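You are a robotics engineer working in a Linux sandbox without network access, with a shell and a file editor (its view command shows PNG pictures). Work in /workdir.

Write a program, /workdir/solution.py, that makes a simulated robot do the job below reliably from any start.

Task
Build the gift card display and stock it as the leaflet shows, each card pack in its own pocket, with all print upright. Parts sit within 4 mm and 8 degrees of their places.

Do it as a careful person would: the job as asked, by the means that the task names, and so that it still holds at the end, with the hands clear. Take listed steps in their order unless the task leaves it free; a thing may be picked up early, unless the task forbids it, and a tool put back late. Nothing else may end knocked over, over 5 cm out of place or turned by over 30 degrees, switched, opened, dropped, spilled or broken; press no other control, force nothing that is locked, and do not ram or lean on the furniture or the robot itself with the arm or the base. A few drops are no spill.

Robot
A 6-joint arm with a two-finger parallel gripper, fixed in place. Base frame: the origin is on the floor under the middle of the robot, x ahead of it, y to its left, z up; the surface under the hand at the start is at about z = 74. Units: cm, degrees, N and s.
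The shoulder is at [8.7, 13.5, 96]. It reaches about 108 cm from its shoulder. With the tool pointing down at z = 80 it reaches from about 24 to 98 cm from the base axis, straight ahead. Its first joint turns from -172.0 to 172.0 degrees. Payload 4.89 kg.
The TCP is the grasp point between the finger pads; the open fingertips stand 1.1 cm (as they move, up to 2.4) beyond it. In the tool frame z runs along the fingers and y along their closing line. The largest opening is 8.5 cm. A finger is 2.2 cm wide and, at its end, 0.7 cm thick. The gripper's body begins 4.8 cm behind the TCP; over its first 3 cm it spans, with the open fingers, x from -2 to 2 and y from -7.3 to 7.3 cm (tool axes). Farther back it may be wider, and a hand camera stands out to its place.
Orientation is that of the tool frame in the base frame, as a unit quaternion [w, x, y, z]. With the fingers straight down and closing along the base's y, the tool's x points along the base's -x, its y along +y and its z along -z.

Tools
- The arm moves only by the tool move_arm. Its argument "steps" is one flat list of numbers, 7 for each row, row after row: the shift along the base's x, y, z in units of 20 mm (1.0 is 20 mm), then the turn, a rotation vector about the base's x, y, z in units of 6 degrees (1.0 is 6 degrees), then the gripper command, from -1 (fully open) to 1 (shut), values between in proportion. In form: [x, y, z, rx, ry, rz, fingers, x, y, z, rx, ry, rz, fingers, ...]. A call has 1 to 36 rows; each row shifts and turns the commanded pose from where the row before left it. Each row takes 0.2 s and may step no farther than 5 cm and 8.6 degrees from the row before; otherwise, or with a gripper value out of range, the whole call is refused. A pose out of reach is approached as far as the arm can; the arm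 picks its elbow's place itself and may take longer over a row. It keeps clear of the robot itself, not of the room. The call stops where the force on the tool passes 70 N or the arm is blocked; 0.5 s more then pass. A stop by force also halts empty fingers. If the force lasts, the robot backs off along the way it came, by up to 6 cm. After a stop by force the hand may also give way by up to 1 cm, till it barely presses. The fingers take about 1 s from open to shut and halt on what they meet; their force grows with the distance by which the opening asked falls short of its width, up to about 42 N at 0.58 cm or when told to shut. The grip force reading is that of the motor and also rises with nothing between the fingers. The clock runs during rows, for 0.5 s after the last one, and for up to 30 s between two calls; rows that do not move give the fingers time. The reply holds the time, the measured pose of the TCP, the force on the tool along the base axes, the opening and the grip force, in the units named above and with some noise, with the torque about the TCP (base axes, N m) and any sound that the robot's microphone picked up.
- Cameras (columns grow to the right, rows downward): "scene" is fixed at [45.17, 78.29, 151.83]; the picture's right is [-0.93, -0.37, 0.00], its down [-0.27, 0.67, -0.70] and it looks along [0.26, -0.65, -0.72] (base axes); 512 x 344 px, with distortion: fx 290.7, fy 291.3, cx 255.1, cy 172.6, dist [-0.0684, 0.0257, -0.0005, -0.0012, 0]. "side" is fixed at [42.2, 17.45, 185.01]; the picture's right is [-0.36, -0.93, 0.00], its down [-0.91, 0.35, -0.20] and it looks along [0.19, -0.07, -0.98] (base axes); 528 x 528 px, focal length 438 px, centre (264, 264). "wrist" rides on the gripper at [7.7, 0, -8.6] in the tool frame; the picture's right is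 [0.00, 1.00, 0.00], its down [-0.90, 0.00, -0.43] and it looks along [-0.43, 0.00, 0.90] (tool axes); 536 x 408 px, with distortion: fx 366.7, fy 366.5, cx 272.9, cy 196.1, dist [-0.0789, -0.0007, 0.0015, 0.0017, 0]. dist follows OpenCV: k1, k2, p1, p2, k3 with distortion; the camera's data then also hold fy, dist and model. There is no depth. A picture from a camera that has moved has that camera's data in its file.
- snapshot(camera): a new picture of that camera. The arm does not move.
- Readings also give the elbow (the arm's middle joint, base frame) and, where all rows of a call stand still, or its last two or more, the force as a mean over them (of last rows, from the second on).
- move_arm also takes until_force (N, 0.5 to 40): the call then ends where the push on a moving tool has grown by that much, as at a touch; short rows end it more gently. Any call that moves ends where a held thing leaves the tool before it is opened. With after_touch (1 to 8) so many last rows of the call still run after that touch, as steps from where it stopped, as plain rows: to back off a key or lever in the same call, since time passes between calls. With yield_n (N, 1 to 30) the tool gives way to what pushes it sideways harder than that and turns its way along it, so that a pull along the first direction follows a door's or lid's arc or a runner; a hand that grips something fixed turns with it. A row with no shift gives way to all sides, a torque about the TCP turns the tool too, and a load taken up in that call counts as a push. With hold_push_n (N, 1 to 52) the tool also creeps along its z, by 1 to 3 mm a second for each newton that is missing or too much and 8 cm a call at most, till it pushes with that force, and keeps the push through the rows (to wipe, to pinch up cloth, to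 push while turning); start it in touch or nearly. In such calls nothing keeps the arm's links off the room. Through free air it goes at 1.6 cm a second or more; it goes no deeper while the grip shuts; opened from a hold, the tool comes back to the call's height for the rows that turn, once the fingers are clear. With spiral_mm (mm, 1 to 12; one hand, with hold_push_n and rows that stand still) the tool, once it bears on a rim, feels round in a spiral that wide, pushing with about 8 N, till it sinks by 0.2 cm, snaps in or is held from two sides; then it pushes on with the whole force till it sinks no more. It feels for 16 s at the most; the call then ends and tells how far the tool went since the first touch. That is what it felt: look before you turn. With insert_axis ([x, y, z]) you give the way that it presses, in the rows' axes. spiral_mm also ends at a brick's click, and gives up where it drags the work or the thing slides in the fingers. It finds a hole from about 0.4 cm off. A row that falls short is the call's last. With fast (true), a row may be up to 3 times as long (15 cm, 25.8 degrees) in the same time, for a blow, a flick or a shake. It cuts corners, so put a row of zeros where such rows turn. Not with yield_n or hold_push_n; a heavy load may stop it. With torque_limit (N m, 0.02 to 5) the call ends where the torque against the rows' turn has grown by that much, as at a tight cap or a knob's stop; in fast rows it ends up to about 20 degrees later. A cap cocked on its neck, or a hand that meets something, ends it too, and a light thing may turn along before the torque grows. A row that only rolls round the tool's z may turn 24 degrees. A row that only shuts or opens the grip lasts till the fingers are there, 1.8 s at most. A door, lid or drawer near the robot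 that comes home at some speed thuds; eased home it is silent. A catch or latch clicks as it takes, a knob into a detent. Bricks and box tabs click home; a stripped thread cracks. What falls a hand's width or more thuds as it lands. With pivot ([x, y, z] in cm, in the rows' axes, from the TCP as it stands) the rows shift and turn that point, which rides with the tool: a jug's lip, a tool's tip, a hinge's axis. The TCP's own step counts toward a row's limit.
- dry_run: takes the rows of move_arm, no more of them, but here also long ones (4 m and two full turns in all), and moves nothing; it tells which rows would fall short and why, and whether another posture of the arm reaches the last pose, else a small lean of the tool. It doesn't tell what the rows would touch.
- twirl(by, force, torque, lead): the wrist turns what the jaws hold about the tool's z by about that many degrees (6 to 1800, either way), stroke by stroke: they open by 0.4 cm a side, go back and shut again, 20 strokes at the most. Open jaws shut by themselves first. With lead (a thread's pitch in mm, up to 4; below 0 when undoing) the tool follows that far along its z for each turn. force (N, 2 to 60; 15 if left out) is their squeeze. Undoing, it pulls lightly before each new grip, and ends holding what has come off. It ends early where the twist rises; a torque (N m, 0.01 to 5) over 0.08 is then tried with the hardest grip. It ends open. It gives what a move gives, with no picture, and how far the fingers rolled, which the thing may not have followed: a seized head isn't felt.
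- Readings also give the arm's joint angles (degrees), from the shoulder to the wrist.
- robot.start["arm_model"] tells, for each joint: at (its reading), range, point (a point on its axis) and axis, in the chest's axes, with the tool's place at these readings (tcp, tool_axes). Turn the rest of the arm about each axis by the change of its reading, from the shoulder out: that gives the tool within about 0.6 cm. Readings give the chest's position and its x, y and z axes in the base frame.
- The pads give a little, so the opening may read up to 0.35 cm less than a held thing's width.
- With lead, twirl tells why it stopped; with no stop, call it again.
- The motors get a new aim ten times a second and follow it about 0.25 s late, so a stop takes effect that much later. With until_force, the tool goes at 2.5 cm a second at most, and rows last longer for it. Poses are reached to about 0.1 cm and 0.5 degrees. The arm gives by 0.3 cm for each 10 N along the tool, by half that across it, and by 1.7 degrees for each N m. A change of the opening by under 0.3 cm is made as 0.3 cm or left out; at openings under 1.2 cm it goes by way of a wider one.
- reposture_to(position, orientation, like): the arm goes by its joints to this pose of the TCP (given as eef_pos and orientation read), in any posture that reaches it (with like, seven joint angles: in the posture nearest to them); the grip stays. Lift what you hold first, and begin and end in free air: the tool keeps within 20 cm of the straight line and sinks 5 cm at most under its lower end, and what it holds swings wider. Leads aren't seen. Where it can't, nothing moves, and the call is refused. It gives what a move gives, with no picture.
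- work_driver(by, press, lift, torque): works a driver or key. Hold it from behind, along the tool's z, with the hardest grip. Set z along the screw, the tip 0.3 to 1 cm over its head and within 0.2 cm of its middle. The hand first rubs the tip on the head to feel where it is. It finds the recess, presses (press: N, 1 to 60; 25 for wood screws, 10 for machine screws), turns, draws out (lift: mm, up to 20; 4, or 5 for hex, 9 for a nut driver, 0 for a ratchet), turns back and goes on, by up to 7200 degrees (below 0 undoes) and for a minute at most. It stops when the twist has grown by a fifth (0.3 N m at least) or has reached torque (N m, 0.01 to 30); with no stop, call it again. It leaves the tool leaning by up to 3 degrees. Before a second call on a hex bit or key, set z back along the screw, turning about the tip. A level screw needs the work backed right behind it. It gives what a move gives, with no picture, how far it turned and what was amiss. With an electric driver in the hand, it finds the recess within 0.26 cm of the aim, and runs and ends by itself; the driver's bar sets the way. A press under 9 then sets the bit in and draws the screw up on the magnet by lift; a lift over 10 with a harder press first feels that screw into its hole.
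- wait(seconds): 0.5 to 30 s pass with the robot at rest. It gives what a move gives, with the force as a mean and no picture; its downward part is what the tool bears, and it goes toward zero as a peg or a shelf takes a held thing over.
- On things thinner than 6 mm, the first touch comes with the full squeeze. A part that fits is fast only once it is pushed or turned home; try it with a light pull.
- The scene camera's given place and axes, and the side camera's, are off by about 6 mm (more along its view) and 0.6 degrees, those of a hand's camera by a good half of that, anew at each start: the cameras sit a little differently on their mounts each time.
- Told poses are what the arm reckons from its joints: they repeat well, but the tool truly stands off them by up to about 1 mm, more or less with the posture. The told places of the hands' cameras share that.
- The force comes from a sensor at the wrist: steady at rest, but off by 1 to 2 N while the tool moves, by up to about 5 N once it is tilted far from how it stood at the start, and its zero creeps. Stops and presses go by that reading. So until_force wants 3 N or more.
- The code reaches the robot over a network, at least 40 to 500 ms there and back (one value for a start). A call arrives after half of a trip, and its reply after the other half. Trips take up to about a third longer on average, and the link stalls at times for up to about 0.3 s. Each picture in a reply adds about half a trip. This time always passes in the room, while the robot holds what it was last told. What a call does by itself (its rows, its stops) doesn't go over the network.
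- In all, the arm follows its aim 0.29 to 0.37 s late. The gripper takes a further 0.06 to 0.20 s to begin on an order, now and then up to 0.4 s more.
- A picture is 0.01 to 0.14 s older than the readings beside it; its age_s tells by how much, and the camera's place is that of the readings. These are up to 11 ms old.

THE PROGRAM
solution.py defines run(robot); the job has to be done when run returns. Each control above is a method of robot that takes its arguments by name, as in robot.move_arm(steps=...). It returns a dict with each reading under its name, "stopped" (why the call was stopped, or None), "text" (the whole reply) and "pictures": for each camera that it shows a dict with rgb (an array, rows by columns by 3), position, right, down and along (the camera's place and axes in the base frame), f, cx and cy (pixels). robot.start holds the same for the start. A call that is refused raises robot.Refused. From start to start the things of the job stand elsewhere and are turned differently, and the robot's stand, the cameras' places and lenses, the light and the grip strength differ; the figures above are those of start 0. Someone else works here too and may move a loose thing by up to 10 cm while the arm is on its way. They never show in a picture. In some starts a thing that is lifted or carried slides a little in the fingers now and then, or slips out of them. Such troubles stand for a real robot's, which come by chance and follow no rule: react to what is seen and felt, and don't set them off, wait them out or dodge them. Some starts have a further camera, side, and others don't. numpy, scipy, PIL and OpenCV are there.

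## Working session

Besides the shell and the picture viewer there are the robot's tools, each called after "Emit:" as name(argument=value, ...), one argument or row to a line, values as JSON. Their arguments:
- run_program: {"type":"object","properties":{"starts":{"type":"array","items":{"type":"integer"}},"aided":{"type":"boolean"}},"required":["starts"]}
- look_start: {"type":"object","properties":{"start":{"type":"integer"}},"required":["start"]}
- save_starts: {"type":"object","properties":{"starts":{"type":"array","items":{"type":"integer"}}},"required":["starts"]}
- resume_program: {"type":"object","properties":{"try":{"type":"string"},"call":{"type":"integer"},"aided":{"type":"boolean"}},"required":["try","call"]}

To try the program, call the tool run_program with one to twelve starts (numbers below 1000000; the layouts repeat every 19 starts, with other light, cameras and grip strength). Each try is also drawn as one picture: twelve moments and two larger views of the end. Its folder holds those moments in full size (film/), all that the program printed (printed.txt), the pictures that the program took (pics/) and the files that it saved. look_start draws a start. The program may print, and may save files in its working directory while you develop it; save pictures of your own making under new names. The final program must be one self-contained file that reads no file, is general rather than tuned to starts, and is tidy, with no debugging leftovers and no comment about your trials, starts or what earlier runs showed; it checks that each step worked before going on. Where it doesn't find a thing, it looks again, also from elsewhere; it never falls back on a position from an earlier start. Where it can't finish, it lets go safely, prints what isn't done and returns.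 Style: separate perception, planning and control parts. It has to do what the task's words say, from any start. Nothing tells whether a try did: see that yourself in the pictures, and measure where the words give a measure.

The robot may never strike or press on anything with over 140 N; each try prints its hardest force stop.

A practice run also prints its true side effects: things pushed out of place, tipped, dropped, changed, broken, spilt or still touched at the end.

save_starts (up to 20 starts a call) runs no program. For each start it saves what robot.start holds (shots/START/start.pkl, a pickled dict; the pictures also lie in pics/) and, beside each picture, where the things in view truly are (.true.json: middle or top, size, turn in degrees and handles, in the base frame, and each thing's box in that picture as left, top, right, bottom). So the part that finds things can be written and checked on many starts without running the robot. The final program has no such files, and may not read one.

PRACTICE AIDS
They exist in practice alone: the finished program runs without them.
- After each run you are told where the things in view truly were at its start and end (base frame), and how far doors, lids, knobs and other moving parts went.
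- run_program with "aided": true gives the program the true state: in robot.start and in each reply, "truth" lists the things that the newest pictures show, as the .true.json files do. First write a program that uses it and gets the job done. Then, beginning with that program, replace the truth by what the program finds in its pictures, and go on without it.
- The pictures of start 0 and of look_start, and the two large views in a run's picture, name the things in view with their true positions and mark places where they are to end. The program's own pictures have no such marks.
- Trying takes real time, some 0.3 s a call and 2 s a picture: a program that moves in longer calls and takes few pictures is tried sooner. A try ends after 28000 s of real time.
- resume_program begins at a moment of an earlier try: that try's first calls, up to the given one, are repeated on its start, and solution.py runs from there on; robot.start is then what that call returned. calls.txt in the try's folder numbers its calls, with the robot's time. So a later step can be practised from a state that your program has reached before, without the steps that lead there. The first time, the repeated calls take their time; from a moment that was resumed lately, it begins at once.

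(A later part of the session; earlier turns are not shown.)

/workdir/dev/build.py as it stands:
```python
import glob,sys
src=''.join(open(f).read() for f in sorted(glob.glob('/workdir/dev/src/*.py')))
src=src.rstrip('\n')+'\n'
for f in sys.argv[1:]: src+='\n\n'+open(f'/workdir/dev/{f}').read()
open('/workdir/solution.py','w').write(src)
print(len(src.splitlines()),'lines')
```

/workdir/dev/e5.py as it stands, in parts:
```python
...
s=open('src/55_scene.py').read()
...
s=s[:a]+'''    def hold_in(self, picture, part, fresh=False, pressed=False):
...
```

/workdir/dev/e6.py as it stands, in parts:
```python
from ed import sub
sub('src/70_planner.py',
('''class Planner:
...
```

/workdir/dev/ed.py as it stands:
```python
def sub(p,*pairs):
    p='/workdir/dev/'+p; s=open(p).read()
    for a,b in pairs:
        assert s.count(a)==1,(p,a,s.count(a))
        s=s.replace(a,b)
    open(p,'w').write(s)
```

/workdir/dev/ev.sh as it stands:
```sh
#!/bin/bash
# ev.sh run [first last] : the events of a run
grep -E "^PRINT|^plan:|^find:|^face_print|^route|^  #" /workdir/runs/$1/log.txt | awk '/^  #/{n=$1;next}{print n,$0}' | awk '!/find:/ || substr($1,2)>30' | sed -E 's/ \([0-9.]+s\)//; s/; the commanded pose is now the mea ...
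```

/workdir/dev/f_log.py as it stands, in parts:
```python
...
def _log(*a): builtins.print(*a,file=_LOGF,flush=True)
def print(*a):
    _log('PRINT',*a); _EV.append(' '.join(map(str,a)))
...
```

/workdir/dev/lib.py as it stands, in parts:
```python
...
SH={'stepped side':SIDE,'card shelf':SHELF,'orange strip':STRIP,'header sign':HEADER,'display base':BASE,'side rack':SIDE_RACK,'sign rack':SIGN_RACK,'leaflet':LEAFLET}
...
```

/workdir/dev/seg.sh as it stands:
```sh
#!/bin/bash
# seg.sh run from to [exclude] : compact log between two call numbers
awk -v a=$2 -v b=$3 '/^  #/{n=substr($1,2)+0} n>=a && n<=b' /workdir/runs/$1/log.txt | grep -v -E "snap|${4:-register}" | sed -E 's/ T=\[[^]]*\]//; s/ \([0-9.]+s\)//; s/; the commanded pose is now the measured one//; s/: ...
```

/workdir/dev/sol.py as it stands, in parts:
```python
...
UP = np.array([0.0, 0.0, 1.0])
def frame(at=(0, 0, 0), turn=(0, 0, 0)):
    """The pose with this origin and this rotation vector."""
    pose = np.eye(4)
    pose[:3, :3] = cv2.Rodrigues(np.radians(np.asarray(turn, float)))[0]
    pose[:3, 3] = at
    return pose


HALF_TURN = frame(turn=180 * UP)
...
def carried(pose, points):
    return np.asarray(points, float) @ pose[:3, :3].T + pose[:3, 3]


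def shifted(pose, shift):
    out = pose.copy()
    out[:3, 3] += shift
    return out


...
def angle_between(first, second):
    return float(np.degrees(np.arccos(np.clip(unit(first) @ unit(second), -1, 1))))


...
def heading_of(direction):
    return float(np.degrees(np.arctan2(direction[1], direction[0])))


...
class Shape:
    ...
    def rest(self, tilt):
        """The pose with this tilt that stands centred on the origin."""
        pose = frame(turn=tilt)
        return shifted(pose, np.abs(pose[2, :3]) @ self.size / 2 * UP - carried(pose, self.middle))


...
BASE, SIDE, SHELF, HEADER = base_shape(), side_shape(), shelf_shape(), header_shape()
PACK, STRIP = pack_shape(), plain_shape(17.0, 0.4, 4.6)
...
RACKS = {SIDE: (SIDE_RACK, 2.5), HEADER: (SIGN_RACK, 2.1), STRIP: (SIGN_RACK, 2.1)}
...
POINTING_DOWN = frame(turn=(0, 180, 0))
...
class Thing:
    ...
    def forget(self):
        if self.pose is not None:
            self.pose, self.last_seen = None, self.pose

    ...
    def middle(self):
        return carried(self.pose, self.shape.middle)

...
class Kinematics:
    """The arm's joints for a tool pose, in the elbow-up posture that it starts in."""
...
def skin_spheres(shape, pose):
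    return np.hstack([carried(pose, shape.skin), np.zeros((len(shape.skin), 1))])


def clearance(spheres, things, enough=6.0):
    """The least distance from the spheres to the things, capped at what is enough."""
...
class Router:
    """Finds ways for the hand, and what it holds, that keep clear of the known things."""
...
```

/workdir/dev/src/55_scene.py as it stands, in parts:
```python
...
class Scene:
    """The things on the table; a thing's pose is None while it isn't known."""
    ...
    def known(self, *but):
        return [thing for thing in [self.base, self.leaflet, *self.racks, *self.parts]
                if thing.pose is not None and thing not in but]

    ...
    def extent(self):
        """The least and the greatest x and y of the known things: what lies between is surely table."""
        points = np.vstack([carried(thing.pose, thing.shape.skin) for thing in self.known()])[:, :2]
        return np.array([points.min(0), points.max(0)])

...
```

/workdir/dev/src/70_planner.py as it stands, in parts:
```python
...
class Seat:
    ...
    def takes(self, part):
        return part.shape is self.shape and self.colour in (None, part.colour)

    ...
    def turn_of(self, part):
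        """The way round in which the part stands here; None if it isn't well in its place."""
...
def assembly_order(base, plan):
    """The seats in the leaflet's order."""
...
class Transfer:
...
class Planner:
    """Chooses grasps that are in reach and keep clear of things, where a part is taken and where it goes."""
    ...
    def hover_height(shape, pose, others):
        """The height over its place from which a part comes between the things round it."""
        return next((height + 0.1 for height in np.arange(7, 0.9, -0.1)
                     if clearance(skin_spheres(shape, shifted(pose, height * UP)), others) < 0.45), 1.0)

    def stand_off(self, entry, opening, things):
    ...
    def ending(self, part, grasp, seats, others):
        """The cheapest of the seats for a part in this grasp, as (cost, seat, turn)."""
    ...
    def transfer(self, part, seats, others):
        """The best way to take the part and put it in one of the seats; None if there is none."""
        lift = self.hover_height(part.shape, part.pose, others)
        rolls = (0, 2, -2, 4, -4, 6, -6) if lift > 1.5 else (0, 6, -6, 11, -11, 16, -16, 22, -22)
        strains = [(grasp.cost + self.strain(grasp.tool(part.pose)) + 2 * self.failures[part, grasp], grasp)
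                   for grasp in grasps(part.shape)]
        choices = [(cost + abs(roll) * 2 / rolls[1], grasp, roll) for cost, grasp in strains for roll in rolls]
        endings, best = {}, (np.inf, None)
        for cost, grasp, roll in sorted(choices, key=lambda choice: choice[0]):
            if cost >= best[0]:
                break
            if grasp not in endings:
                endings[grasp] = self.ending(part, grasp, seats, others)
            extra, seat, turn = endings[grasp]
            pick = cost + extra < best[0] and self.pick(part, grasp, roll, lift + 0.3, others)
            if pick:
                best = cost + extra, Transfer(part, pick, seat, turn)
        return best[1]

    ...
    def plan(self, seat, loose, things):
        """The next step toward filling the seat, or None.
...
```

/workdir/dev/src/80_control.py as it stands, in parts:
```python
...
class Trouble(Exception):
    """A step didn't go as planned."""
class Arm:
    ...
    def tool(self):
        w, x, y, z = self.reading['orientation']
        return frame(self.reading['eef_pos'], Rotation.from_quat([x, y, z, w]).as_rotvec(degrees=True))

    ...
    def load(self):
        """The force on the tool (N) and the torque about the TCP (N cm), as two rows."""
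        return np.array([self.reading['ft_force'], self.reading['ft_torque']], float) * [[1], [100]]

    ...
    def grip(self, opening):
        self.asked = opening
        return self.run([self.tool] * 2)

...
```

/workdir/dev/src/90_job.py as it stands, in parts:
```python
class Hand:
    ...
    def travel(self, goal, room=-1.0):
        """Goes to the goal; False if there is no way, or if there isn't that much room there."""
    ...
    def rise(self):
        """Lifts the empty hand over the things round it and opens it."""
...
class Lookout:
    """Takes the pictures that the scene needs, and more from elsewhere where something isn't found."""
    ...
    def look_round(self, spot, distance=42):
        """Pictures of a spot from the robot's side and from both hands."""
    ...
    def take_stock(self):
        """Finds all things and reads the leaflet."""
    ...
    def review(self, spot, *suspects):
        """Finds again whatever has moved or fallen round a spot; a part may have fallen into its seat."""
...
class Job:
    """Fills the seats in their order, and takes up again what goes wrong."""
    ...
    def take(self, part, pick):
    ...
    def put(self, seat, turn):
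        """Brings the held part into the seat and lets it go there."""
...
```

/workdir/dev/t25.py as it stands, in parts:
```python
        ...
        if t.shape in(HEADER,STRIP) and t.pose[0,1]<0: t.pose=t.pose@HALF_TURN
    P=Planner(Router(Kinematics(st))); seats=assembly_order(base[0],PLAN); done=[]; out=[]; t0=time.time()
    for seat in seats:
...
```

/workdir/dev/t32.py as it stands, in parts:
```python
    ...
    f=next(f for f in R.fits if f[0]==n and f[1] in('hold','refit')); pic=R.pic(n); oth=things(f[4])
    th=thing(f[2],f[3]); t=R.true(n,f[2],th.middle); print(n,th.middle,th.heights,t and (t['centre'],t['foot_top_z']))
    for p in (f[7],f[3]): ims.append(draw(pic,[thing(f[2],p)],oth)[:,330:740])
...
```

```bash
cd /workdir/dev && cat > f_resume.py <<'EOF'
# practice only: restores what the program knew at a call of an earlier try
def _take_stock(self):
    name,upto=open('/workdir/dev/resume.txt').read().split()[:2]; fits=[]
    with open(f'/workdir/runs/{name}/rec.pkl','rb') as f:
        while True:
            try: x=pickle.load(f)
            except Exception: break
            if x[0]=='fit': fits.append(x[1:])
    sc=self.scene
    def restore(fit):
        n,kind,nm,pose,oth,ce,mo,was=fit
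        sc.camera.error,sc.camera.mount,sc.camera.calibrated,sc.camera.sightings=ce,mo,True,50
        for t in [sc.base,sc.leaflet,*sc.racks,*sc.parts]: t.pose=None
        for nm,p in [(nm,pose),*oth]:
            if p is None: continue
            t=sc.racks[int(p[1,3]>0)] if nm=='rack' else next(t for t in [sc.base,sc.leaflet,*sc.parts] if t.name==nm and t.pose is None)
            t.pose=p
    restore(next(f for f in fits if f[1]=='refit' and f[2]=='side')); ext=sc.extent(); sc.extent=lambda:ext
    restore([f for f in fits if f[0]<=int(upto)][-1])
    self.seats=assembly_order(sc.base,{(2,-1):'orange',(2,1):'blue',(1,-1):'purple',(1,1):'pink',(0,-1):'green',(0,1):'red'})
    for seat in self.seats: seat.part=next((p for p in sc.parts if seat.turn_of(p) is not None),None)
    skip=open('/workdir/dev/resume.txt').read().split()[2:]
    self.seats=[s for s in self.seats if s.part or not any(k in s.name for k in skip)]
    self.hand.arm.grip(8.5); _REC.n+=40
    if any(s.part is None and not any(map(s.takes,self.loose)) for s in self.seats): self.review(sc.base.middle)
Lookout.take_stock=_take_stock
EOF
echo "021_start120 116 pack header strip" > resume.txt; python build.py f_log.py f_resume.py
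```

```text
2177 lines
```

Emit:
resume_program(
  try="021_start120",
  call=116,
  aided=true,
)

```text
start 120: the program ran to its end; ended at 678 s after 126 calls; force stops 0; side effects: none; picture: runs/024_start120/film.png
truly, at the start (base frame, cm): stepped side middle [75.0, -34.3, 81.9], turned -98.0 degrees; stepped side middle [79.9, -34.9, 81.9], turned -98.0 degrees; card shelf middle [57.7, 26.0, 75.6], turned 93.0 degrees; card shelf middle [66.1, 17.7, 75.6], turned -89.0 degrees; card shelf middle [71.7, 20.6, 75.6], turned -90.0 degrees; green card pack middle [89.8, -48.3, 76.7], turned -141.0 degrees; red card pack middle [72.3, -53.9, 76.7], turned -169.0 degrees; purple card pack middle [46.9, -0.7, 76.7], turned -137.0 degrees; pink card pack middle [38.8, -18.5, 76.7], turned 17.0 degrees; orange card pack middle [63.1, -37.7, 76.7], turned -15.0 degrees; blue card pack middle [52.5, -38.1, 76.7], turned -166.0 degrees; orange strip middle [79.1, 19.3, 76.8], turned -78.0 degrees; header sign middle [83.3, 20.2, 79.8], turned -78.0 degrees; display base middle [67.5, -8.0, 75.3], turned -90.0 degrees; side rack middle [77.4, -34.6, 75.0], turned -98.0 degrees
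truly, at the end (base frame, cm): stepped side middle [68.3, 2.1, 82.1], turned 0.0 degrees; stepped side middle [68.3, -18.0, 82.2], turned 0.0 degrees; card shelf middle [62.8, -8.1, 78.8], turned 90.0 degrees; card shelf middle [72.3, -7.7, 85.2], turned 90.0 degrees; card shelf middle [67.6, -8.1, 82.0], turned -90.0 degrees; green card pack middle [89.8, -48.3, 76.7], turned -141.0 degrees; red card pack middle [72.3, -53.9, 76.7], turned -169.0 degrees; purple card pack middle [46.9, -0.7, 76.7], turned -137.0 degrees; pink card pack middle [38.8, -18.5, 76.7], turned 17.0 degrees; orange card pack middle [63.1, -37.7, 76.7], turned -15.0 degrees; blue card pack middle [52.5, -38.1, 76.7], turned -166.0 degrees; orange strip middle [79.1, 19.3, 76.8], turned -78.0 degrees; header sign middle [83.3, 20.2, 79.8], turned -78.0 degrees; display base middle [67.5, -8.0, 75.3], turned -90.0 degrees; side rack middle [77.4, -34.6, 75.0], turned -98.0 degrees; leaflet middle [93.9, -15.0, 87.3], turned -90.0 degrees
1 troubles; The display is built and stocked.
```

```bash
cd /workdir/dev && ./ev.sh 024_start120; grep -E "^plan" ../runs/024_start120/log.txt | grep -o "([0-9.]*s)"
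```

```text
#1 plan: shelf -> DRAG [-17.5 11.5 0. ] tilt 0 tips [0. 1.2 -1.7 69.2 -69.2 69.2] roll 0.0
#59 plan: shelf -> shelf 2 tilt 0 tips [-0. 0. -1.2 -0. -0. -180. ] roll 0
#85 plan: shelf -> free spot tilt 45 tips [-0. -0.2 -2. 84.9 35.1 35.1] roll 0
#95 PRINT the arm stopped on its way: stopped in row 6: the held thing left the tool.
#106 plan: shelf -> free spot tilt 30 tips [-0. 0. -2.8 -173.8 0. -46.5] roll 0
#133 plan: shelf -> shelf 3 tilt 60 tips [-0. 0. -1.2 -46.5 0. -173.8] roll 0
#166 PRINT The display is built and stocked.
(131.1s)
(5.6s)
(0.0s)
(0.0s)
(54.4s)
(0.0s)
(85.1s)
(0.0s)
(0.0s)
(0.5s)
(0.0s)
(0.0s)
```

```bash
cd /workdir/dev && ./seg.sh 024_start120 146 160 2>/dev/null | cut -c1-170 | head -30; cat > e7.py <<'EOF'
from ed import sub
sub('src/70_planner.py',
('''        return next((height + 0.1 for height in np.arange(7, 0.9, -0.1)
                     if clearance(skin_spheres(shape, shifted(pose, height * UP)), others) < 0.45), 1.0)
''','''        height = 7.0
        while height > 0.95:
            spare = clearance(skin_spheres(shape, shifted(pose, height * UP)), others) - 0.45
            if spare < 0:
                return height + 0.1
            height -= max(0.1, spare - spare % 0.1)
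        return 1.0
'''),
('''            if grasp not in endings:
                endings[grasp] = self.ending(part, grasp, seats, others)
            extra, seat, turn = endings[grasp]
            pick = cost + extra < best[0] and self.pick(part, grasp, roll, lift + 0.3, others)
            if pick:
                best = cost + extra, Transfer(part, pick, seat, turn)
''','''            hopeful = grasp not in endings or cost + endings[grasp][0] < best[0]
            pick = hopeful and self.pick(part, grasp, roll, lift + 0.3, others)
            if pick:
                extra, seat, turn = endings[grasp] = endings.get(grasp) or self.ending(part, grasp, seats, others)
                if cost + extra < best[0]:
                    best = cost + extra, Transfer(part, pick, seat, turn)
'''))
EOF
PYTHONPATH=. python e7.py; sed -i 's/P=Planner(Router(Kinematics(st)));/P=Planner(Router(Kinematics(st)),Scene.extent(types.SimpleNamespace(known=lambda:T)));/' t25.py; OMP_NUM_THREADS=1 python t25.py
```

```text
 #146 1r 8 p=[72.4, -9.35, 93.51] F=[1.7, -0.2, -0.5] w=2.59 
 #147 1r 8 p=[72.45, -9.22, 93.47] F=[1.7, -0.3, -0.2] w=2.59 
 #148 1r 8 p=[72.41, -9.36, 93.46] F=[1.7, 0.2, -0.5] w=2.59 
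 #149 1r 8 p=[72.42, -9.33, 93.53] F=[1.4, 0.2, -1.0] w=2.59 
hold_in: shelf True [0. 0 0 0. 0 0.] sup 0.83 weak 0.81 of 131 n8
measure: part-seat [0.04 0.05 6.52 -0.27 -0.11 -0.45]
 #151 3r 8 p=[72.44, -9.24, 93.3] F=[1.6, 0.0, -0.6] w=2.59 
 #152 1r 8 p=[72.36, -9.27, 93.28] F=[1.5, 0.3, -0.6] w=2.59 
 #153 22r 15 p=[72.35, -9.27, 87.07] F=[1.2, 0.1, 2.8] w=2.59 
hold_in: shelf True [0. 0 0 0 -0.1 0 ] sup 0.82 weak 0.78 of 131 n13
measure: part-seat [0.19 0.03 0.15 0.05 -0.15 -0.2 ]
 #155 2r p=[72.37, -9.28, 86.98] F=[1.6, -0.1, 0.0] w=3.24 
 #156 9r 12 p=[72.37, -11.27, 90.33] F=[0.9, 0.2, -0.2] w=3.24 
put: ok
 #157 3r p=[72.35, -11.22, 92.16] F=[1.7, 0.1, -0.2] w=3.24 
 #158 2r p=[72.35, -11.22, 92.14] F=[2.2, -0.1, -0.2] w=8.52 
 #159 19r p=[56.06, -8.0, 102.2] F=[0.5, 0.8, 0.5] w=8.52 
find_at: == shelf [-0.25 -0.07 0.1 -0.72 0.05 0.07] sup 0.74 weak 0.73 of 84 n1
20 0 0 0 0 0 0 0 0 0 0 0 0 0 2s
21 0 6r-6 0 0 0 0 0 0 0 0 0 45 4r4 2s
22 0 0 0 0 0 0 0 0 0 0 15 0 0 3s
23 30 45 0 0 0 0 0 0 0 0 0 0 0 2s
24 0 0 0 0 0 0 0 0 0 0 0 0 0 2s
25 0 0 0 0 0 0 0 0 0 45 0 0 0 3s
26 0 0 0 0 0 0 0 0 0 0 0 0 0 3s
27 0 0 0 0 0 0 0 0 0 0 30 0 0 2s
28 0 0 0 0 0 0 0 0 0 15 0 0 0 2s
29 0 0 0 0 0 0 0 0 0 0 0 0 0 2s
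30 0 0 0 0 0 15 15 0 0 0 0 0 0 2s
31 0 30 0 0 0 0 0 0 0 0 0 15 0 2s
32 0 0 0 0 0 15 0 0 0 0 0 0 0 2s
33 0 0 0 0 0 0 0 0 0 0 0 0 0 2s
34 0 0 0 0 0 0 0 0 0 0 0 0 0 2s
35 0 0 0 0 0 0 0 0 0 0 0 15 0 2s
```

```bash
cd /workdir/dev && cat > t33.py <<'EOF'
# coverage: a part has fallen near its place; does the planner get it home?  usage: t33.py kind reps [seed]
from lib import *
import time
PLAN={(2,-1):'orange',(2,1):'blue',(1,-1):'purple',(1,1):'pink',(0,-1):'green',(0,1):'red'}
st=pickle.load(open('/workdir/shots/0/start.pkl','rb'))
KIND={'side':SIDE,'shelf':SHELF,'pack':PACK,'strip':STRIP,'header':HEADER}[sys.argv[1]]
def layouts():
    for s,T in pickle.load(open('truths.pkl','rb')):
        T=[Thing(n,SH.get(n,PACK),'',p) for n,p in T]
        base=[t for t in T if t.shape is BASE]
        if not base or len(T)<15: continue
        for t in T:
            if t.shape is PACK: t.colour=t.name.split()[0]
            if t.shape in(HEADER,STRIP) and t.pose[0,1]<0: t.pose=t.pose@HALF_TURN
        yield s,T,base[0]
def case(rep,s,T,base):
    rng=np.random.default_rng([rep,s])
    P=Planner(Router(Kinematics(st)),Scene.extent(types.SimpleNamespace(known=lambda:T))); seats=assembly_order(base,PLAN)
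    loose=[t for t in T if t.shape in (PACK,SHELF,SIDE,HEADER,STRIP)]
    target=rng.choice([i for i,q in enumerate(seats) if q.shape is KIND])
    near=lambda seat:min(filter(seat.takes,loose),key=lambda t:np.linalg.norm(t.middle-P.kinematics.origin))
    for seat in seats[:target]:
        seat.part=near(seat); seat.part.pose=seat.pose; loose.remove(seat.part)
    part=near(seats[target]); others=[t for t in T if t is not part]; home=part.level
    for k in range(3000):
        tilt=(rng.choice([-90,90]),0,0) if KIND in RACKS or rng.random()<0.8 else (rng.choice([0,180]),0,0)
        pose=frame((*(home[:2,3]+rng.normal(size=2)*(6 if KIND in RACKS else 4)),74),(0,0,heading_of(home[:3,0])+rng.normal()*20))@KIND.rest(tilt)
        pts=np.vstack([KIND.skin,KIND.core]); pts=np.c_[carried(pose,pts)+[0,0,0.05],np.zeros(len(pts))]
        if clearance(pts,others)>0.02: break
    part.pose=pose
    return P,seats,target,loose,part
if __name__=='__main__':
  bad=n=0
  for rep in range(int(sys.argv[3]) if len(sys.argv)>3 else 0,int(sys.argv[2])):
    for s,T,base in layouts():
        P,seats,target,loose,part=case(rep,s,T,base); start=part.middle; steps=[]; t0=time.time(); ok=False
        for seat in [q for q in seats[target:] if q.takes(part)]:
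            for k in range(6):
                tr=P.plan(seat,loose,T)
                if tr is None: steps.append('NONE'); break
                tag='' if tr.part is part else '*'
                if isinstance(tr,Drag): tr.part.pose=shifted(tr.part.pose,tr.shift); steps.append(f'{tag}D{np.linalg.norm(tr.shift):.0f}'); continue
                if not isinstance(tr,Transfer): tr.part.pose=tr.goal; steps.append(type(tr).__name__); continue
                steps.append(f'{tag}{"" if tr.seat is seat else "s"}{angle_between(tr.pick.grip(tr.part)[:3,2],-UP):.0f}')
                tr.part.pose=tr.seat.pose@tr.turn
                if tr.seat is seat: seat.part=tr.part; loose.remove(tr.part); break
            if part not in loose or not seat.part: break
        ok=part not in loose; n+=1; bad+=not ok
        if not ok or len(steps)>2 or any('D' in x for x in steps): print(rep,s,'ok ' if ok else 'BAD',np.round(start[:2]),'>'.join(steps),f'{time.time()-t0:.0f}s',flush=True)
  print(sys.argv[1],bad,'of',n)
EOF
export OMP_NUM_THREADS=1; (timeout 550 python t33.py side 3 > o1.txt 2>&1; timeout 250 python t33.py strip 2 >> o1.txt 2>&1) & (timeout 550 python t33.py shelf 2 > o2.txt 2>&1); sleep 5; cat o1.txt o2.txt
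```

```text
0 20 BAD [ 92. -31.] *s0>NONE 0s
0 23 BAD [112. -30.] NONE 0s
0 24 BAD [ 86. -26.] *s0>NONE 1s
0 28 ok  [ 74. -24.] *0>*s0>D9>*s0>45 12s
0 29 BAD [ 92. -27.] *s0>NONE 1s
0 30 BAD [ 81. -48.] *s0>NONE 1s
0 31 BAD [ 95. -38.] *30>*s0>NONE 0s
1 20 BAD [ 92. -31.] *0>*s0>NONE 0s
1 21 BAD [100. -39.] NONE 0s
1 23 BAD [ 93. -52.] *45>*s0>NONE 1s
1 24 ok  [ 46. -21.] *0>*s0>D3>45 6s
1 25 BAD [ 96. -25.] NONE 4s
1 26 ok  [ 79. -47.] *s0>*s0>45 11s
1 28 BAD [ 99. -36.] *s15>NONE 0s
1 29 ok  [ 90. -39.] *0>*s0>45 6s
1 31 BAD [104. -38.] NONE 0s
2 23 BAD [110. -40.] NONE 0s
2 24 BAD [ 84. -27.] *s0>*s0>NONE 2s
2 25 BAD [ 91. -31.] *s45>NONE 9s
2 26 ok  [ 86. -47.] *0>D3>*s0>D10>0 1s
2 28 BAD [102. -29.] *0>NONE 3s
2 29 BAD [ 92. -42.] *0>*s0>NONE 1s
2 30 ok  [ 75. -52.] *0>*s0>0 1s
2 31 BAD [ 88. -42.] *30>*s0>D9>*s0>*s0>*s0>*s0 4s
2 32 BAD [107. -22.] *s15>NONE 0s
side 19 of 48
0 20 BAD [77. 29.] s30>NONE 6s
0 21 ok  [85. 39.] D33>s30>90 8s
0 22 BAD [62. 16.] s45>NONE 9s
0 23 BAD [79. 19.] s30>NONE 4s
0 24 BAD [82. 35.] D12>NONE 9s
0 27 BAD [81. 45.] D33>s60>NONE 12s
0 29 BAD [69. 26.] s30>NONE 8s
0 30 BAD [88. 30.] D6>s31>NONE 12s
0 31 BAD [76. 34.] s30>NONE 3s
0 32 BAD [102.  38.] NONE 2s
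0 35 BAD [97. 50.] NONE 1s
1 21 BAD [84. 35.] s30>NONE 3s
1 22 BAD [84. 20.] NONE 5s
1 24 ok  [67. 30.] D20>s60>90 15s
1 26 BAD [80.  3.] NONE 6s
1 27 BAD [64. 28.] s60>NONE 9s
1 28 BAD [76. 31.] s30>NONE 3s
1 30 BAD [77. 15.] s45>NONE 9s
1 31 BAD [79. 26.] s30>NONE 4s
1 32 BAD [84. 43.] s30>NONE 4s
1 33 BAD [72. 29.] s30>NONE 9s
1 35 BAD [82. 38.] D33>s30>NONE 10s
strip 20 of 32
0 22 ok  [68. 19.] s0>s45>60 25s
0 23 ok  [71. 28.] *0>s45>60 14s
0 24 ok  [68. 29.] s2>s45>60 23s
0 25 ok  [57. 26.] *0>*0>s45>60 24s
0 26 ok  [44.  6.] *0>*0>s15>60 29s
0 27 ok  [47. 30.] *0>s45>60 31s
0 28 ok  [63. 41.] *0>s15>60 15s
0 31 ok  [59. 23.] *0>*0>s45>60 22s
0 34 ok  [63. 28.] *0>s45>60 18s
0 35 ok  [53. 43.] *0>s45>60 14s
1 20 ok  [67. 26.] *0>s45>60 17s
1 21 ok  [46. 37.] *0>s45>60 15s
1 23 ok  [55. 23.] *0>*0>s45>60 25s
1 24 ok  [44. 38.] *0>*0>s45>60 32s
1 25 ok  [62. 18.] *0>s45>60 20s
1 28 ok  [64. 37.] *0>s45>60 17s
1 29 ok  [56. 19.] *0>*0>s45>60 30s
1 30 ok  [48.  5.] *0>*0>s45>60 28s
1 32 ok  [72. 54.] *0>s45>60 9s
1 33 ok  [64. 25.] *0>s45>60 16s
```

```bash
cd /workdir/dev && pkill -f t33.py; cat > f_land.py <<'EOF'
# practice only: where do thin parts land when they fall on their way?
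def _work(self):
    self.lookout.take_stock(); self.planner=Planner(self.router,self.scene.extent()); seats=self.lookout.seats; arm=self.arm
    rng=np.random.default_rng(int(abs(self.scene.base.middle[1])*1e5)); first=rng.random()<0.5
    for seat,drop in ((seats[0],True),(seats[-2],first),(seats[-1],True)):
        if seat is seats[-1] and first: break
        seat.supports=[]
        if not drop:
            seat.local=seats[-1].local.copy(); seat.local[:3,3]=(0,3,2.7)
        tr=self.planner.plan(seat,self.lookout.loose,self.scene.known()); part=tr.part; was=part.middle
        self.take(part,tr.pick)
        if not drop:
            self.hand.travel(frame((self.scene.base.middle[0]-12,-5,90))@POINTING_DOWN); arm.grip(8.5); self.hand.part=None; part.forget(); continue
        real=arm.robot; k=int(rng.choice([4,4,4,4,5,5,6,7,7,7,15,16]))
        class Fake:
            Refused=real.Refused
            def move_arm(s,steps,**o):
                rows=np.reshape(steps,(-1,7))[:k].copy(); rows[max(0,len(rows)-3):,6]=1-2*(arm.opening+1.0)/8.5
                arm.robot=real; real.move_arm(steps=[float(v) for v in rows.ravel()]); arm.reading=real.move_arm(steps=[0,0,0,0,0,0,1]*2)
                raise Trouble('drop')
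        arm.robot=Fake(); z0=arm.tool[:3,3]
        with suppress(Trouble): self.put(seat,tr.turn)
        arm.robot=real; moved=arm.tool[:3,3]-z0; self.hand.part=None; part.forget(); self.hand.rise()
        self.lookout.look_round(was*(1,1,0)+76*UP)
        T=min((t for t in _REC.truth if part.name in t['name'] and 'rack' not in t['name']),key=lambda t:(t['foot_top_z'][1]>89.3 and part.shape is SIDE and np.linalg.norm(t['centre']-was)>3,np.linalg.norm(t['centre']-was)),default=None)
        _log('LAND',part.name,'row',k,'hand moved',np.round(moved),'from',np.round(was),'to',T and (np.round(T['centre']-was),T['tilt'],T['foot_top_z']))
    print('done')
Job.work=_work
EOF
python build.py f_log.py f_land.py; for r in 019_start109:312 020_start115:35 021_start120:104 021_start125:102; do grep -B3 -A0 "left the tool" ../runs/${r%:*}/log.txt | grep -E "^  #" | tail -3 | cut -c1-90; done
```

```text
2184 lines
  #313 move_arm 24r  t=593.2 p=[85.98, 33.36, 96.68] F=[-0.1, 0.7, -0.4] T=[-0.12, 0.0, 0.
  #36 move_arm 25r  t=93.6 p=[76.41, -27.38, 91.35] F=[0.1, 0.1, -0.2] T=[-0.03, 0.01, 0.0
  #108 move_arm 34r  t=219.0 p=[56.03, 9.94, 92.76] F=[0.1, 0.1, -0.2] T=[-0.02, 0.01, -0.
  #105 move_arm 22r  t=262.3 p=[66.12, 17.73, 92.37] F=[0.6, 0.7, 0.1] T=[-0.11, 0.1, 0.02
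  #186 move_arm 36r  t=623.2 p=[87.18, -48.47, 92.21] F=[1.3, -0.1, 0.8] T=[-0.05, 0.19, 0
  #299 move_arm 6r 8 t=634.9 p=[68.42, -33.85, 80.32] F=[0.3, -0.1, 0.4] T=[0.01, 0.04, 0.
  #300 move_arm 2r  t=636.6 p=[68.41, -33.85, 80.34] F=[0.2, -0.2, 0.3] T=[-0.04, 0.01, 0.
  #301 move_arm 6r  t=639.0 p=[68.43, -33.86, 81.94] F=[0.4, 0.0, -0.3] T=[0.0, 0.05, 0.01
```

Emit:
run_program(
  starts=[20,21,22,23,24,25,26,27,28,29],
  aided=true,
)

```text
start 20: the program ran to its end; ended at 166 s after 75 calls; force stops 0; side effects: none; picture: runs/025_start20/film.png
truly, at the start (base frame, cm): stepped side middle [76.7, -25.8, 81.9], turned -99.0 degrees; stepped side middle [81.6, -26.6, 81.9], turned -99.0 degrees; card shelf middle [56.1, 10.0, 75.6], turned -100.0 degrees; card shelf middle [68.6, 29.0, 75.6], turned -87.0 degrees; card shelf middle [76.6, 24.4, 75.6], turned -100.0 degrees; green card pack middle [68.8, -42.8, 76.7], turned 151.0 degrees; red card pack middle [88.8, -2.4, 76.7], turned 76.0 degrees; purple card pack middle [55.4, -14.4, 76.7], turned -97.0 degrees; pink card pack middle [58.8, -37.0, 76.7], turned -112.0 degrees; orange card pack middle [69.0, -21.6, 76.7], turned -98.0 degrees; blue card pack middle [79.5, -45.9, 76.7], turned -122.0 degrees; orange strip middle [85.0, 23.3, 76.8], turned -98.0 degrees; header sign middle [89.2, 22.8, 79.8], turned -98.0 degrees; display base middle [72.5, -3.0, 75.3], turned -90.0 degrees
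truly, at the end (base frame, cm): stepped side middle [76.8, -25.7, 81.9], turned -99.0 degrees; stepped side middle [81.6, -26.6, 81.9], turned -99.0 degrees; card shelf middle [56.1, 10.0, 75.6], turned -100.0 degrees; card shelf middle [68.6, 29.0, 75.6], turned -87.0 degrees; card shelf middle [76.6, 24.4, 75.6], turned -100.0 degrees; green card pack middle [68.8, -42.8, 76.7], turned 151.0 degrees; red card pack middle [88.8, -2.4, 76.7], turned 76.0 degrees; purple card pack middle [55.4, -14.4, 76.7], turned -97.0 degrees; pink card pack middle [58.8, -37.0, 76.7], turned -112.0 degrees; orange card pack middle [69.0, -21.6, 76.7], turned -98.0 degrees; blue card pack middle [79.5, -45.9, 76.7], turned -122.0 degrees; orange strip middle [85.1, 23.1, 76.8], turned -97.0 degrees; header sign middle [59.5, -5.1, 81.3], turned 179.0 degrees; sign rack middle [87.3, 23.0, 75.0], turned -97.0 degrees
1 troubles; The display is built and stocked.

start 21: the program ran to its end; ended at 174 s after 64 calls; force stops 0; side effects: none; picture: runs/025_start21/film.png
truly, at the start (base frame, cm): stepped side middle [91.0, -24.0, 81.9], turned -105.0 degrees; stepped side middle [95.8, -25.3, 81.9], turned -105.0 degrees; card shelf middle [55.1, 30.8, 75.6], turned -150.0 degrees; card shelf middle [60.1, 8.1, 75.6], turned -103.0 degrees; card shelf middle [73.1, 33.5, 75.6], turned -73.0 degrees; green card pack middle [78.0, -11.5, 76.7], turned -151.0 degrees; red card pack middle [93.4, 16.3, 76.7], turned -113.0 degrees; purple card pack middle [59.0, -8.9, 76.7], turned 122.0 degrees; pink card pack middle [77.3, -20.3, 76.7], turned 105.0 degrees; orange card pack middle [90.2, -9.4, 76.7], turned -98.0 degrees; blue card pack middle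 [49.2, -27.4, 76.7], turned 98.0 degrees; orange strip middle [90.4, 39.7, 76.8], turned -86.0 degrees; header sign middle [94.7, 40.0, 79.8], turned -86.0 degrees
truly, at the end (base frame, cm): stepped side middle [91.0, -24.0, 81.9], turned -105.0 degrees; stepped side middle [95.8, -25.3, 81.9], turned -105.0 degrees; card shelf middle [55.1, 30.8, 75.6], turned -150.0 degrees; card shelf middle [60.1, 8.1, 75.6], turned -103.0 degrees; card shelf middle [73.1, 33.5, 75.6], turned -73.0 degrees; green card pack middle [78.0, -11.5, 76.7], turned -151.0 degrees; red card pack middle [93.4, 16.3, 76.7], turned -113.0 degrees; purple card pack middle [59.0, -8.9, 76.7], turned 122.0 degrees; pink card pack middle [77.3, -20.3, 76.7], turned 105.0 degrees; orange card pack middle [90.2, -9.4, 76.7], turned -98.0 degrees; blue card pack middle [49.2, -27.4, 76.7], turned 98.0 degrees; orange strip middle [90.6, 39.7, 76.8], turned -86.0 degrees; header sign middle [85.2, 38.1, 75.4], turned -86.0 degrees; sign rack middle [92.7, 39.8, 75.0], turned -86.0 degrees
1 troubles; The display is built and stocked.

start 22: the program ran to its end; ended at 146 s after 64 calls; force stops 0; side effects: none; picture: runs/025_start22/film.png
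truly, at the start (base frame, cm): stepped side middle [70.6, -42.3, 81.9], turned -73.0 degrees; stepped side middle [75.4, -40.8, 81.9], turned -73.0 degrees; card shelf middle [40.2, 16.3, 75.6], turned -98.0 degrees; card shelf middle [55.0, 16.0, 75.6], turned -125.0 degrees; card shelf middle [66.0, 20.5, 75.6], turned -88.0 degrees; green card pack middle [62.3, -30.9, 76.7], turned 123.0 degrees; red card pack middle [91.2, -35.7, 76.7], turned 79.0 degrees; purple card pack middle [76.6, -21.3, 76.7], turned 78.0 degrees; pink card pack middle [33.0, -36.6, 76.7], turned 136.0 degrees; orange card pack middle [53.1, -34.6, 76.7], turned 3.0 degrees; blue card pack middle [60.9, -53.2, 76.7], turned -28.0 degrees; orange strip middle [73.2, 18.6, 76.8], turned -73.0 degrees; header sign middle [77.3, 19.9, 79.8], turned -73.0 degrees; display base middle [62.5, -8.0, 75.3], turned -90.0 degrees; leaflet middle [93.7, -2.8, 87.3], turned -91.0 degrees
truly, at the end (base frame, cm): stepped side middle [70.1, -42.6, 81.9], turned -73.0 degrees; stepped side middle [75.4, -40.8, 81.9], turned -73.0 degrees; card shelf middle [40.2, 16.3, 75.6], turned -98.0 degrees; card shelf middle [55.0, 16.0, 75.6], turned -125.0 degrees; card shelf middle [66.0, 20.5, 75.6], turned -88.0 degrees; green card pack middle [62.3, -30.9, 76.7], turned 123.0 degrees; red card pack middle [91.2, -35.7, 76.7], turned 79.0 degrees; purple card pack middle [76.6, -21.3, 76.7], turned 78.0 degrees; pink card pack middle [33.0, -36.6, 76.7], turned 136.0 degrees; orange card pack middle [53.1, -34.6, 76.7], turned 3.0 degrees; blue card pack middle [60.9, -53.2, 76.7], turned -28.0 degrees; orange strip middle [73.4, 18.7, 76.8], turned -73.0 degrees; header sign middle [77.2, 20.3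, 79.8], turned -73.0 degrees; sign rack middle [75.5, 19.4, 75.0], turned -73.0 degrees
1 troubles; The display is built and stocked.

start 23: the program ran to its end; ended at 142 s after 64 calls; force stops 0; side effects: none; picture: runs/025_start23/film.png
truly, at the start (base frame, cm): stepped side middle [90.9, -39.3, 81.9], turned -84.0 degrees; stepped side middle [95.9, -38.7, 81.9], turned -84.0 degrees; card shelf middle [56.9, 24.2, 75.6], turned 67.0 degrees; card shelf middle [73.0, 25.3, 75.6], turned 92.0 degrees; card shelf middle [82.8, 17.5, 75.6], turned -93.0 degrees; green card pack middle [56.0, -29.0, 76.7], turned 98.0 degrees; red card pack middle [73.9, -37.5, 76.7], turned 4.0 degrees; purple card pack middle [94.1, -10.6, 76.7], turned -16.0 degrees; pink card pack middle [76.6, -51.8, 76.7], turned -107.0 degrees; orange card pack middle [71.6, -27.9, 76.7], turned -128.0 degrees; blue card pack middle [61.0, -42.1, 76.7], turned -4.0 degrees; orange strip middle [90.2, 19.9, 76.8], turned -96.0 degrees; header sign middle [94.5, 19.4, 79.8], turned -96.0 degrees; display base middle [77.5, -8.0, 75.3], turned -90.0 degrees
truly, at the end (base frame, cm): stepped side middle [91.0, -39.4, 81.9], turned -84.0 degrees; stepped side middle [95.9, -38.7, 81.9], turned -84.0 degrees; card shelf middle [56.9, 24.2, 75.6], turned 67.0 degrees; card shelf middle [73.0, 25.3, 75.6], turned 92.0 degrees; card shelf middle [82.8, 17.5, 75.6], turned -93.0 degrees; green card pack middle [56.0, -29.0, 76.7], turned 98.0 degrees; red card pack middle [73.9, -37.5, 76.7], turned 4.0 degrees; purple card pack middle [94.1, -10.6, 76.7], turned -16.0 degrees; pink card pack middle [76.6, -51.8, 76.7], turned -107.0 degrees; orange card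 pack middle [71.6, -27.9, 76.7], turned -128.0 degrees; blue card pack middle [61.0, -42.1, 76.7], turned -4.0 degrees; orange strip middle [90.1, 19.9, 76.8], turned -96.0 degrees; header sign middle [94.1, 18.6, 79.8], turned -96.0 degrees; sign rack middle [92.3, 19.7, 75.0], turned -96.0 degrees
1 troubles; The display is built and stocked.

start 24: the program ran to its end; ended at 142 s after 64 calls; force stops 0; side effects: none; picture: runs/025_start24/film.png
truly, at the start (base frame, cm): stepped side middle [62.7, -21.9, 81.9], turned -104.0 degrees; stepped side middle [67.6, -23.1, 81.9], turned -104.0 degrees; card shelf middle [48.9, 38.4, 75.6], turned -113.0 degrees; card shelf middle [59.0, 32.9, 75.6], turned -92.0 degrees; card shelf middle [65.6, 35.4, 75.6], turned -97.0 degrees; green card pack middle [48.1, -32.6, 76.7], turned 155.0 degrees; red card pack middle [48.0, 10.6, 76.7], turned -50.0 degrees; purple card pack middle [58.8, -42.1, 76.7], turned 61.0 degrees; pink card pack middle [75.7, -35.9, 76.7], turned -61.0 degrees; orange card pack middle [67.6, -43.2, 76.7], turned -136.0 degrees; blue card pack middle [45.0, -6.9, 76.7], turned 107.0 degrees; orange strip middle [72.0, 33.8, 76.8], turned -92.0 degrees; header sign middle [76.4, 33.6, 79.8], turned -92.0 degrees; side rack middle [65.1, -22.5, 75.0], turned -104.0 degrees; leaflet middle [84.2, -6.9, 87.3], turned -92.0 degrees; display base middle [62.5, 2.0, 75.3], turned -90.0 degrees
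truly, at the end (base frame, cm): stepped side middle [62.7, -21.9, 81.9], turned -104.0 degrees; stepped side middle [67.6, -23.1, 81.9], turned -104.0 degrees; card shelf middle [48.9, 38.4, 75.6], turned -113.0 degrees; card shelf middle [59.0, 32.9, 75.6], turned -92.0 degrees; card shelf middle [65.6, 35.4, 75.6], turned -97.0 degrees; green card pack middle [48.1, -32.6, 76.7], turned 155.0 degrees; red card pack middle [48.0, 10.6, 76.7], turned -50.0 degrees; purple card pack middle [58.8, -42.1, 76.7], turned 61.0 degrees; pink card pack middle [75.7, -35.9, 76.7], turned -61.0 degrees; orange card pack middle [67.6, -43.2, 76.7], turned -136.0 degrees; blue card pack middle [45.0, -6.9, 76.7], turned 107.0 degrees; orange strip middle [72.1, 33.8, 76.8], turned -92.0 degrees; header sign middle [76.2, 33.3, 79.8], turned -92.0 degrees; sign rack middle [74.4, 33.7, 75.0], turned -92.0 degrees
1 troubles; The display is built and stocked.

start 25: the program ran to its end; ended at 139 s after 64 calls; force stops 0; side effects: none; picture: runs/025_start25/film.png
truly, at the start (base frame, cm): stepped side middle [75.0, -34.3, 81.9], turned -98.0 degrees; stepped side middle [79.9, -34.9, 81.9], turned -98.0 degrees; card shelf middle [57.7, 26.0, 75.6], turned 93.0 degrees; card shelf middle [66.1, 17.7, 75.6], turned -89.0 degrees; card shelf middle [71.7, 20.6, 75.6], turned -90.0 degrees; green card pack middle [89.8, -48.3, 76.7], turned -141.0 degrees; red card pack middle [72.3, -53.9, 76.7], turned -169.0 degrees; purple card pack middle [46.9, -0.7, 76.7], turned -137.0 degrees; pink card pack middle [38.8, -18.5, 76.7], turned 17.0 degrees; orange card pack middle [63.1, -37.7, 76.7], turned -15.0 degrees; blue card pack middle [52.5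, -38.1, 76.7], turned -166.0 degrees; orange strip middle [79.1, 19.3, 76.8], turned -78.0 degrees; header sign middle [83.3, 20.2, 79.8], turned -78.0 degrees; side rack middle [77.4, -34.6, 75.0], turned -98.0 degrees; display base middle [67.5, -8.0, 75.3], turned -90.0 degrees
truly, at the end (base frame, cm): stepped side middle [75.0, -34.2, 81.9], turned -98.0 degrees; stepped side middle [79.9, -34.9, 81.9], turned -98.0 degrees; card shelf middle [57.7, 26.0, 75.6], turned 93.0 degrees; card shelf middle [66.1, 17.7, 75.6], turned -89.0 degrees; card shelf middle [71.7, 20.6, 75.6], turned -90.0 degrees; green card pack middle [89.8, -48.3, 76.7], turned -141.0 degrees; red card pack middle [72.3, -53.9, 76.7], turned -169.0 degrees; purple card pack middle [46.9, -0.7, 76.7], turned -137.0 degrees; pink card pack middle [38.8, -18.5, 76.7], turned 17.0 degrees; orange card pack middle [63.1, -37.7, 76.7], turned -15.0 degrees; blue card pack middle [52.5, -38.1, 76.7], turned -166.0 degrees; orange strip middle [79.1, 19.3, 76.8], turned -78.0 degrees; header sign middle [83.0, 20.6, 79.8], turned -78.0 degrees; sign rack middle [81.3, 19.8, 75.0], turned -78.0 degrees
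1 troubles; The display is built and stocked.

start 26: the program ran to its end; ended at 162 s after 75 calls; force stops 0; side effects: none; picture: runs/025_start26/film.png
truly, at the start (base frame, cm): stepped side middle [69.5, -30.6, 81.9], turned -110.0 degrees; stepped side middle [74.2, -32.3, 81.9], turned -110.0 degrees; card shelf middle [43.5, 9.5, 75.6], turned -60.0 degrees; card shelf middle [55.7, 23.7, 75.6], turned -88.0 degrees; card shelf middle [67.9, 27.1, 75.6], turned -95.0 degrees; green card pack middle [85.8, -35.1, 76.7], turned -112.0 degrees; red card pack middle [78.0, -12.4, 76.7], turned 87.0 degrees; purple card pack middle [53.2, -39.2, 76.7], turned -146.0 degrees; pink card pack middle [68.7, -46.1, 76.7], turned 22.0 degrees; orange card pack middle [76.0, 0.5, 76.7], turned 84.0 degrees; blue card pack middle [57.0, -28.4, 76.7], turned 33.0 degrees; orange strip middle [74.6, 18.4, 76.8], turned -91.0 degrees; header sign middle [78.9, 18.4, 79.8], turned -91.0 degrees; display base middle [62.5, -3.0, 75.3], turned -90.0 degrees; sign rack middle [76.9, 18.4, 75.0], turned -91.0 degrees
truly, at the end (base frame, cm): stepped side middle [69.5, -30.6, 81.9], turned -110.0 degrees; stepped side middle [74.2, -32.3, 81.9], turned -110.0 degrees; card shelf middle [43.5, 9.6, 75.6], turned -60.0 degrees; card shelf middle [55.7, 23.7, 75.6], turned -88.0 degrees; card shelf middle [67.9, 27.1, 75.6], turned -95.0 degrees; green card pack middle [85.8, -35.1, 76.7], turned -112.0 degrees; red card pack middle [78.0, -12.4, 76.7], turned 87.0 degrees; purple card pack middle [53.2, -39.2, 76.7], turned -146.0 degrees; pink card pack middle [68.7, -46.1, 76.7], turned 22.0 degrees; orange card pack middle [76.0, 0.5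, 76.7], turned 84.0 degrees; blue card pack middle [57.0, -28.4, 76.7], turned 33.0 degrees; orange strip middle [74.6, 18.3, 76.8], turned -91.0 degrees; header sign middle [47.4, -1.5, 77.1], turned -178.0 degrees; sign rack middle [76.9, 18.4, 75.0], turned -91.0 degrees; display base middle [62.5, -3.0, 75.3], turned -90.0 degrees
1 troubles; The display is built and stocked.

start 27: the program ran to its end; ended at 163 s after 75 calls; force stops 0; side effects: none; picture: runs/025_start27/film.png
truly, at the start (base frame, cm): stepped side middle [67.0, -38.8, 81.9], turned -97.0 degrees; stepped side middle [72.0, -39.4, 81.9], turned -97.0 degrees; card shelf middle [38.0, 9.1, 75.6], turned 73.0 degrees; card shelf middle [53.2, 23.5, 75.6], turned -89.0 degrees; card shelf middle [58.6, 24.2, 75.6], turned 87.0 degrees; green card pack middle [60.6, -45.9, 76.7], turned -70.0 degrees; red card pack middle [87.7, -33.9, 76.7], turned -8.0 degrees; purple card pack middle [56.6, -27.3, 76.7], turned 4.0 degrees; pink card pack middle [58.4, -34.0, 76.7], turned 23.0 degrees; orange card pack middle [44.0, -43.4, 76.7], turned -29.0 degrees; blue card pack middle [35.2, -19.9, 76.7], turned 63.0 degrees; orange strip middle [71.2, 24.4, 76.8], turned -95.0 degrees; header sign middle [75.5, 24.0, 79.8], turned -95.0 degrees; sign rack middle [73.4, 24.2, 75.0], turned -95.0 degrees; display base middle [57.5, -8.0, 75.3], turned -90.0 degrees
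truly, at the end (base frame, cm): stepped side middle [67.0, -38.8, 81.9], turned -97.0 degrees; stepped side middle [72.0, -39.4, 81.9], turned -97.0 degrees; card shelf middle [38.0, 9.2, 75.6], turned 73.0 degrees; card shelf middle [53.2, 23.5, 75.6], turned -89.0 degrees; card shelf middle [58.6, 24.2, 75.6], turned 87.0 degrees; green card pack middle [60.6, -45.9, 76.7], turned -70.0 degrees; red card pack middle [87.7, -33.9, 76.7], turned -8.0 degrees; purple card pack middle [56.6, -27.3, 76.7], turned 4.0 degrees; pink card pack middle [58.4, -34.0, 76.7], turned 23.0 degrees; orange card pack middle [44.0, -43.4, 76.7], turned -29.0 degrees; blue card pack middle [35.2, -19.9, 76.7], turned 63.0 degrees; orange strip middle [56.2, 5.2, 77.4], turned -92.0 degrees; header sign middle [45.1, -0.5, 77.2], turned -173.0 degrees; sign rack middle [73.4, 24.2, 75.0], turned -95.0 degrees
1 troubles; The display is built and stocked.

start 28: the program ran to its end; ended at 141 s after 64 calls; force stops 0; side effects: none; picture: runs/025_start28/film.png
truly, at the start (base frame, cm): stepped side middle [86.3, -27.2, 81.9], turned -126.0 degrees; stepped side middle [90.4, -30.1, 81.9], turned -126.0 degrees; card shelf middle [61.3, 34.7, 75.6], turned -119.0 degrees; card shelf middle [74.0, 31.3, 75.6], turned -94.0 degrees; card shelf middle [53.1, 12.5, 75.6], turned 171.0 degrees; green card pack middle [86.9, -47.1, 76.7], turned -142.0 degrees; red card pack middle [56.9, -32.4, 76.7], turned -173.0 degrees; purple card pack middle [92.1, -13.0, 76.7], turned -113.0 degrees; pink card pack middle [59.9, -23.8, 76.7], turned 146.0 degrees; orange card pack middle [95.4, 0.2, 76.7], turned -77.0 degrees; blue card pack middle [69.3,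 -34.6, 76.7], turned 172.0 degrees; orange strip middle [82.5, 24.5, 76.8], turned -97.0 degrees; header sign middle [86.8, 23.9, 79.8], turned -97.0 degrees
truly, at the end (base frame, cm): stepped side middle [86.3, -27.2, 81.9], turned -126.0 degrees; stepped side middle [90.4, -30.1, 81.9], turned -126.0 degrees; card shelf middle [61.3, 34.7, 75.6], turned -119.0 degrees; card shelf middle [74.0, 31.3, 75.6], turned -94.0 degrees; card shelf middle [53.1, 12.5, 75.6], turned 171.0 degrees; green card pack middle [86.9, -47.1, 76.7], turned -142.0 degrees; red card pack middle [56.9, -32.4, 76.7], turned -173.0 degrees; purple card pack middle [92.1, -13.0, 76.7], turned -113.0 degrees; pink card pack middle [59.9, -23.8, 76.7], turned 146.0 degrees; orange card pack middle [95.4, 0.2, 76.7], turned -77.0 degrees; blue card pack middle [69.3, -34.6, 76.7], turned 172.0 degrees; orange strip middle [82.5, 24.5, 76.8], turned -97.0 degrees; header sign middle [86.6, 23.5, 79.8], turned -97.0 degrees; sign rack middle [84.8, 24.2, 75.0], turned -97.0 degrees
1 troubles; The display is built and stocked.

start 29: the program ran to its end; ended at 139 s after 64 calls; force stops 0; side effects: none; picture: runs/025_start29/film.png
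truly, at the start (base frame, cm): stepped side middle [76.4, -32.1, 81.9], turned -94.0 degrees; stepped side middle [81.4, -32.4, 81.9], turned -94.0 degrees; card shelf middle [49.2, 15.2, 75.6], turned -110.0 degrees; card shelf middle [63.0, 25.7, 75.6], turned -104.0 degrees; card shelf middle [72.3, 25.0, 75.6], turned -85.0 degrees; green card pack middle [76.5, -20.3, 76.7], turned 166.0 degrees; red card pack middle [66.0, -21.4, 76.7], turned -154.0 degrees; purple card pack middle [54.4, -39.7, 76.7], turned -53.0 degrees; pink card pack middle [65.3, -32.3, 76.7], turned 92.0 degrees; orange card pack middle [79.5, -47.0, 76.7], turned 123.0 degrees; blue card pack middle [54.2, -23.4, 76.7], turned 110.0 degrees; orange strip middle [79.2, 28.9, 76.8], turned -95.0 degrees; header sign middle [83.5, 28.5, 79.8], turned -95.0 degrees; display base middle [67.5, -3.0, 75.3], turned -90.0 degrees
truly, at the end (base frame, cm): stepped side middle [76.0, -32.1, 82.0], turned -94.0 degrees; stepped side middle [81.4, -32.4, 81.9], turned -94.0 degrees; card shelf middle [49.2, 15.2, 75.6], turned -110.0 degrees; card shelf middle [63.0, 25.7, 75.6], turned -104.0 degrees; card shelf middle [72.3, 25.0, 75.6], turned -85.0 degrees; green card pack middle [76.5, -20.3, 76.7], turned 166.0 degrees; red card pack middle [66.0, -21.4, 76.7], turned -154.0 degrees; purple card pack middle [54.4, -39.7, 76.7], turned -53.0 degrees; pink card pack middle [65.3, -32.3, 76.7], turned 92.0 degrees; orange card pack middle [79.5, -47.0, 76.7], turned 123.0 degrees; blue card pack middle [54.2, -23.4, 76.7], turned 110.0 degrees; orange strip middle [79.2, 28.9, 76.8], turned -95.0 degrees; header sign middle [83.3, 27.9, 79.8], turned -95.0 degrees; sign rack middle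 [81.4, 28.7, 75.0], turned -95.0 degrees
1 troubles; The display is built and stocked.
```

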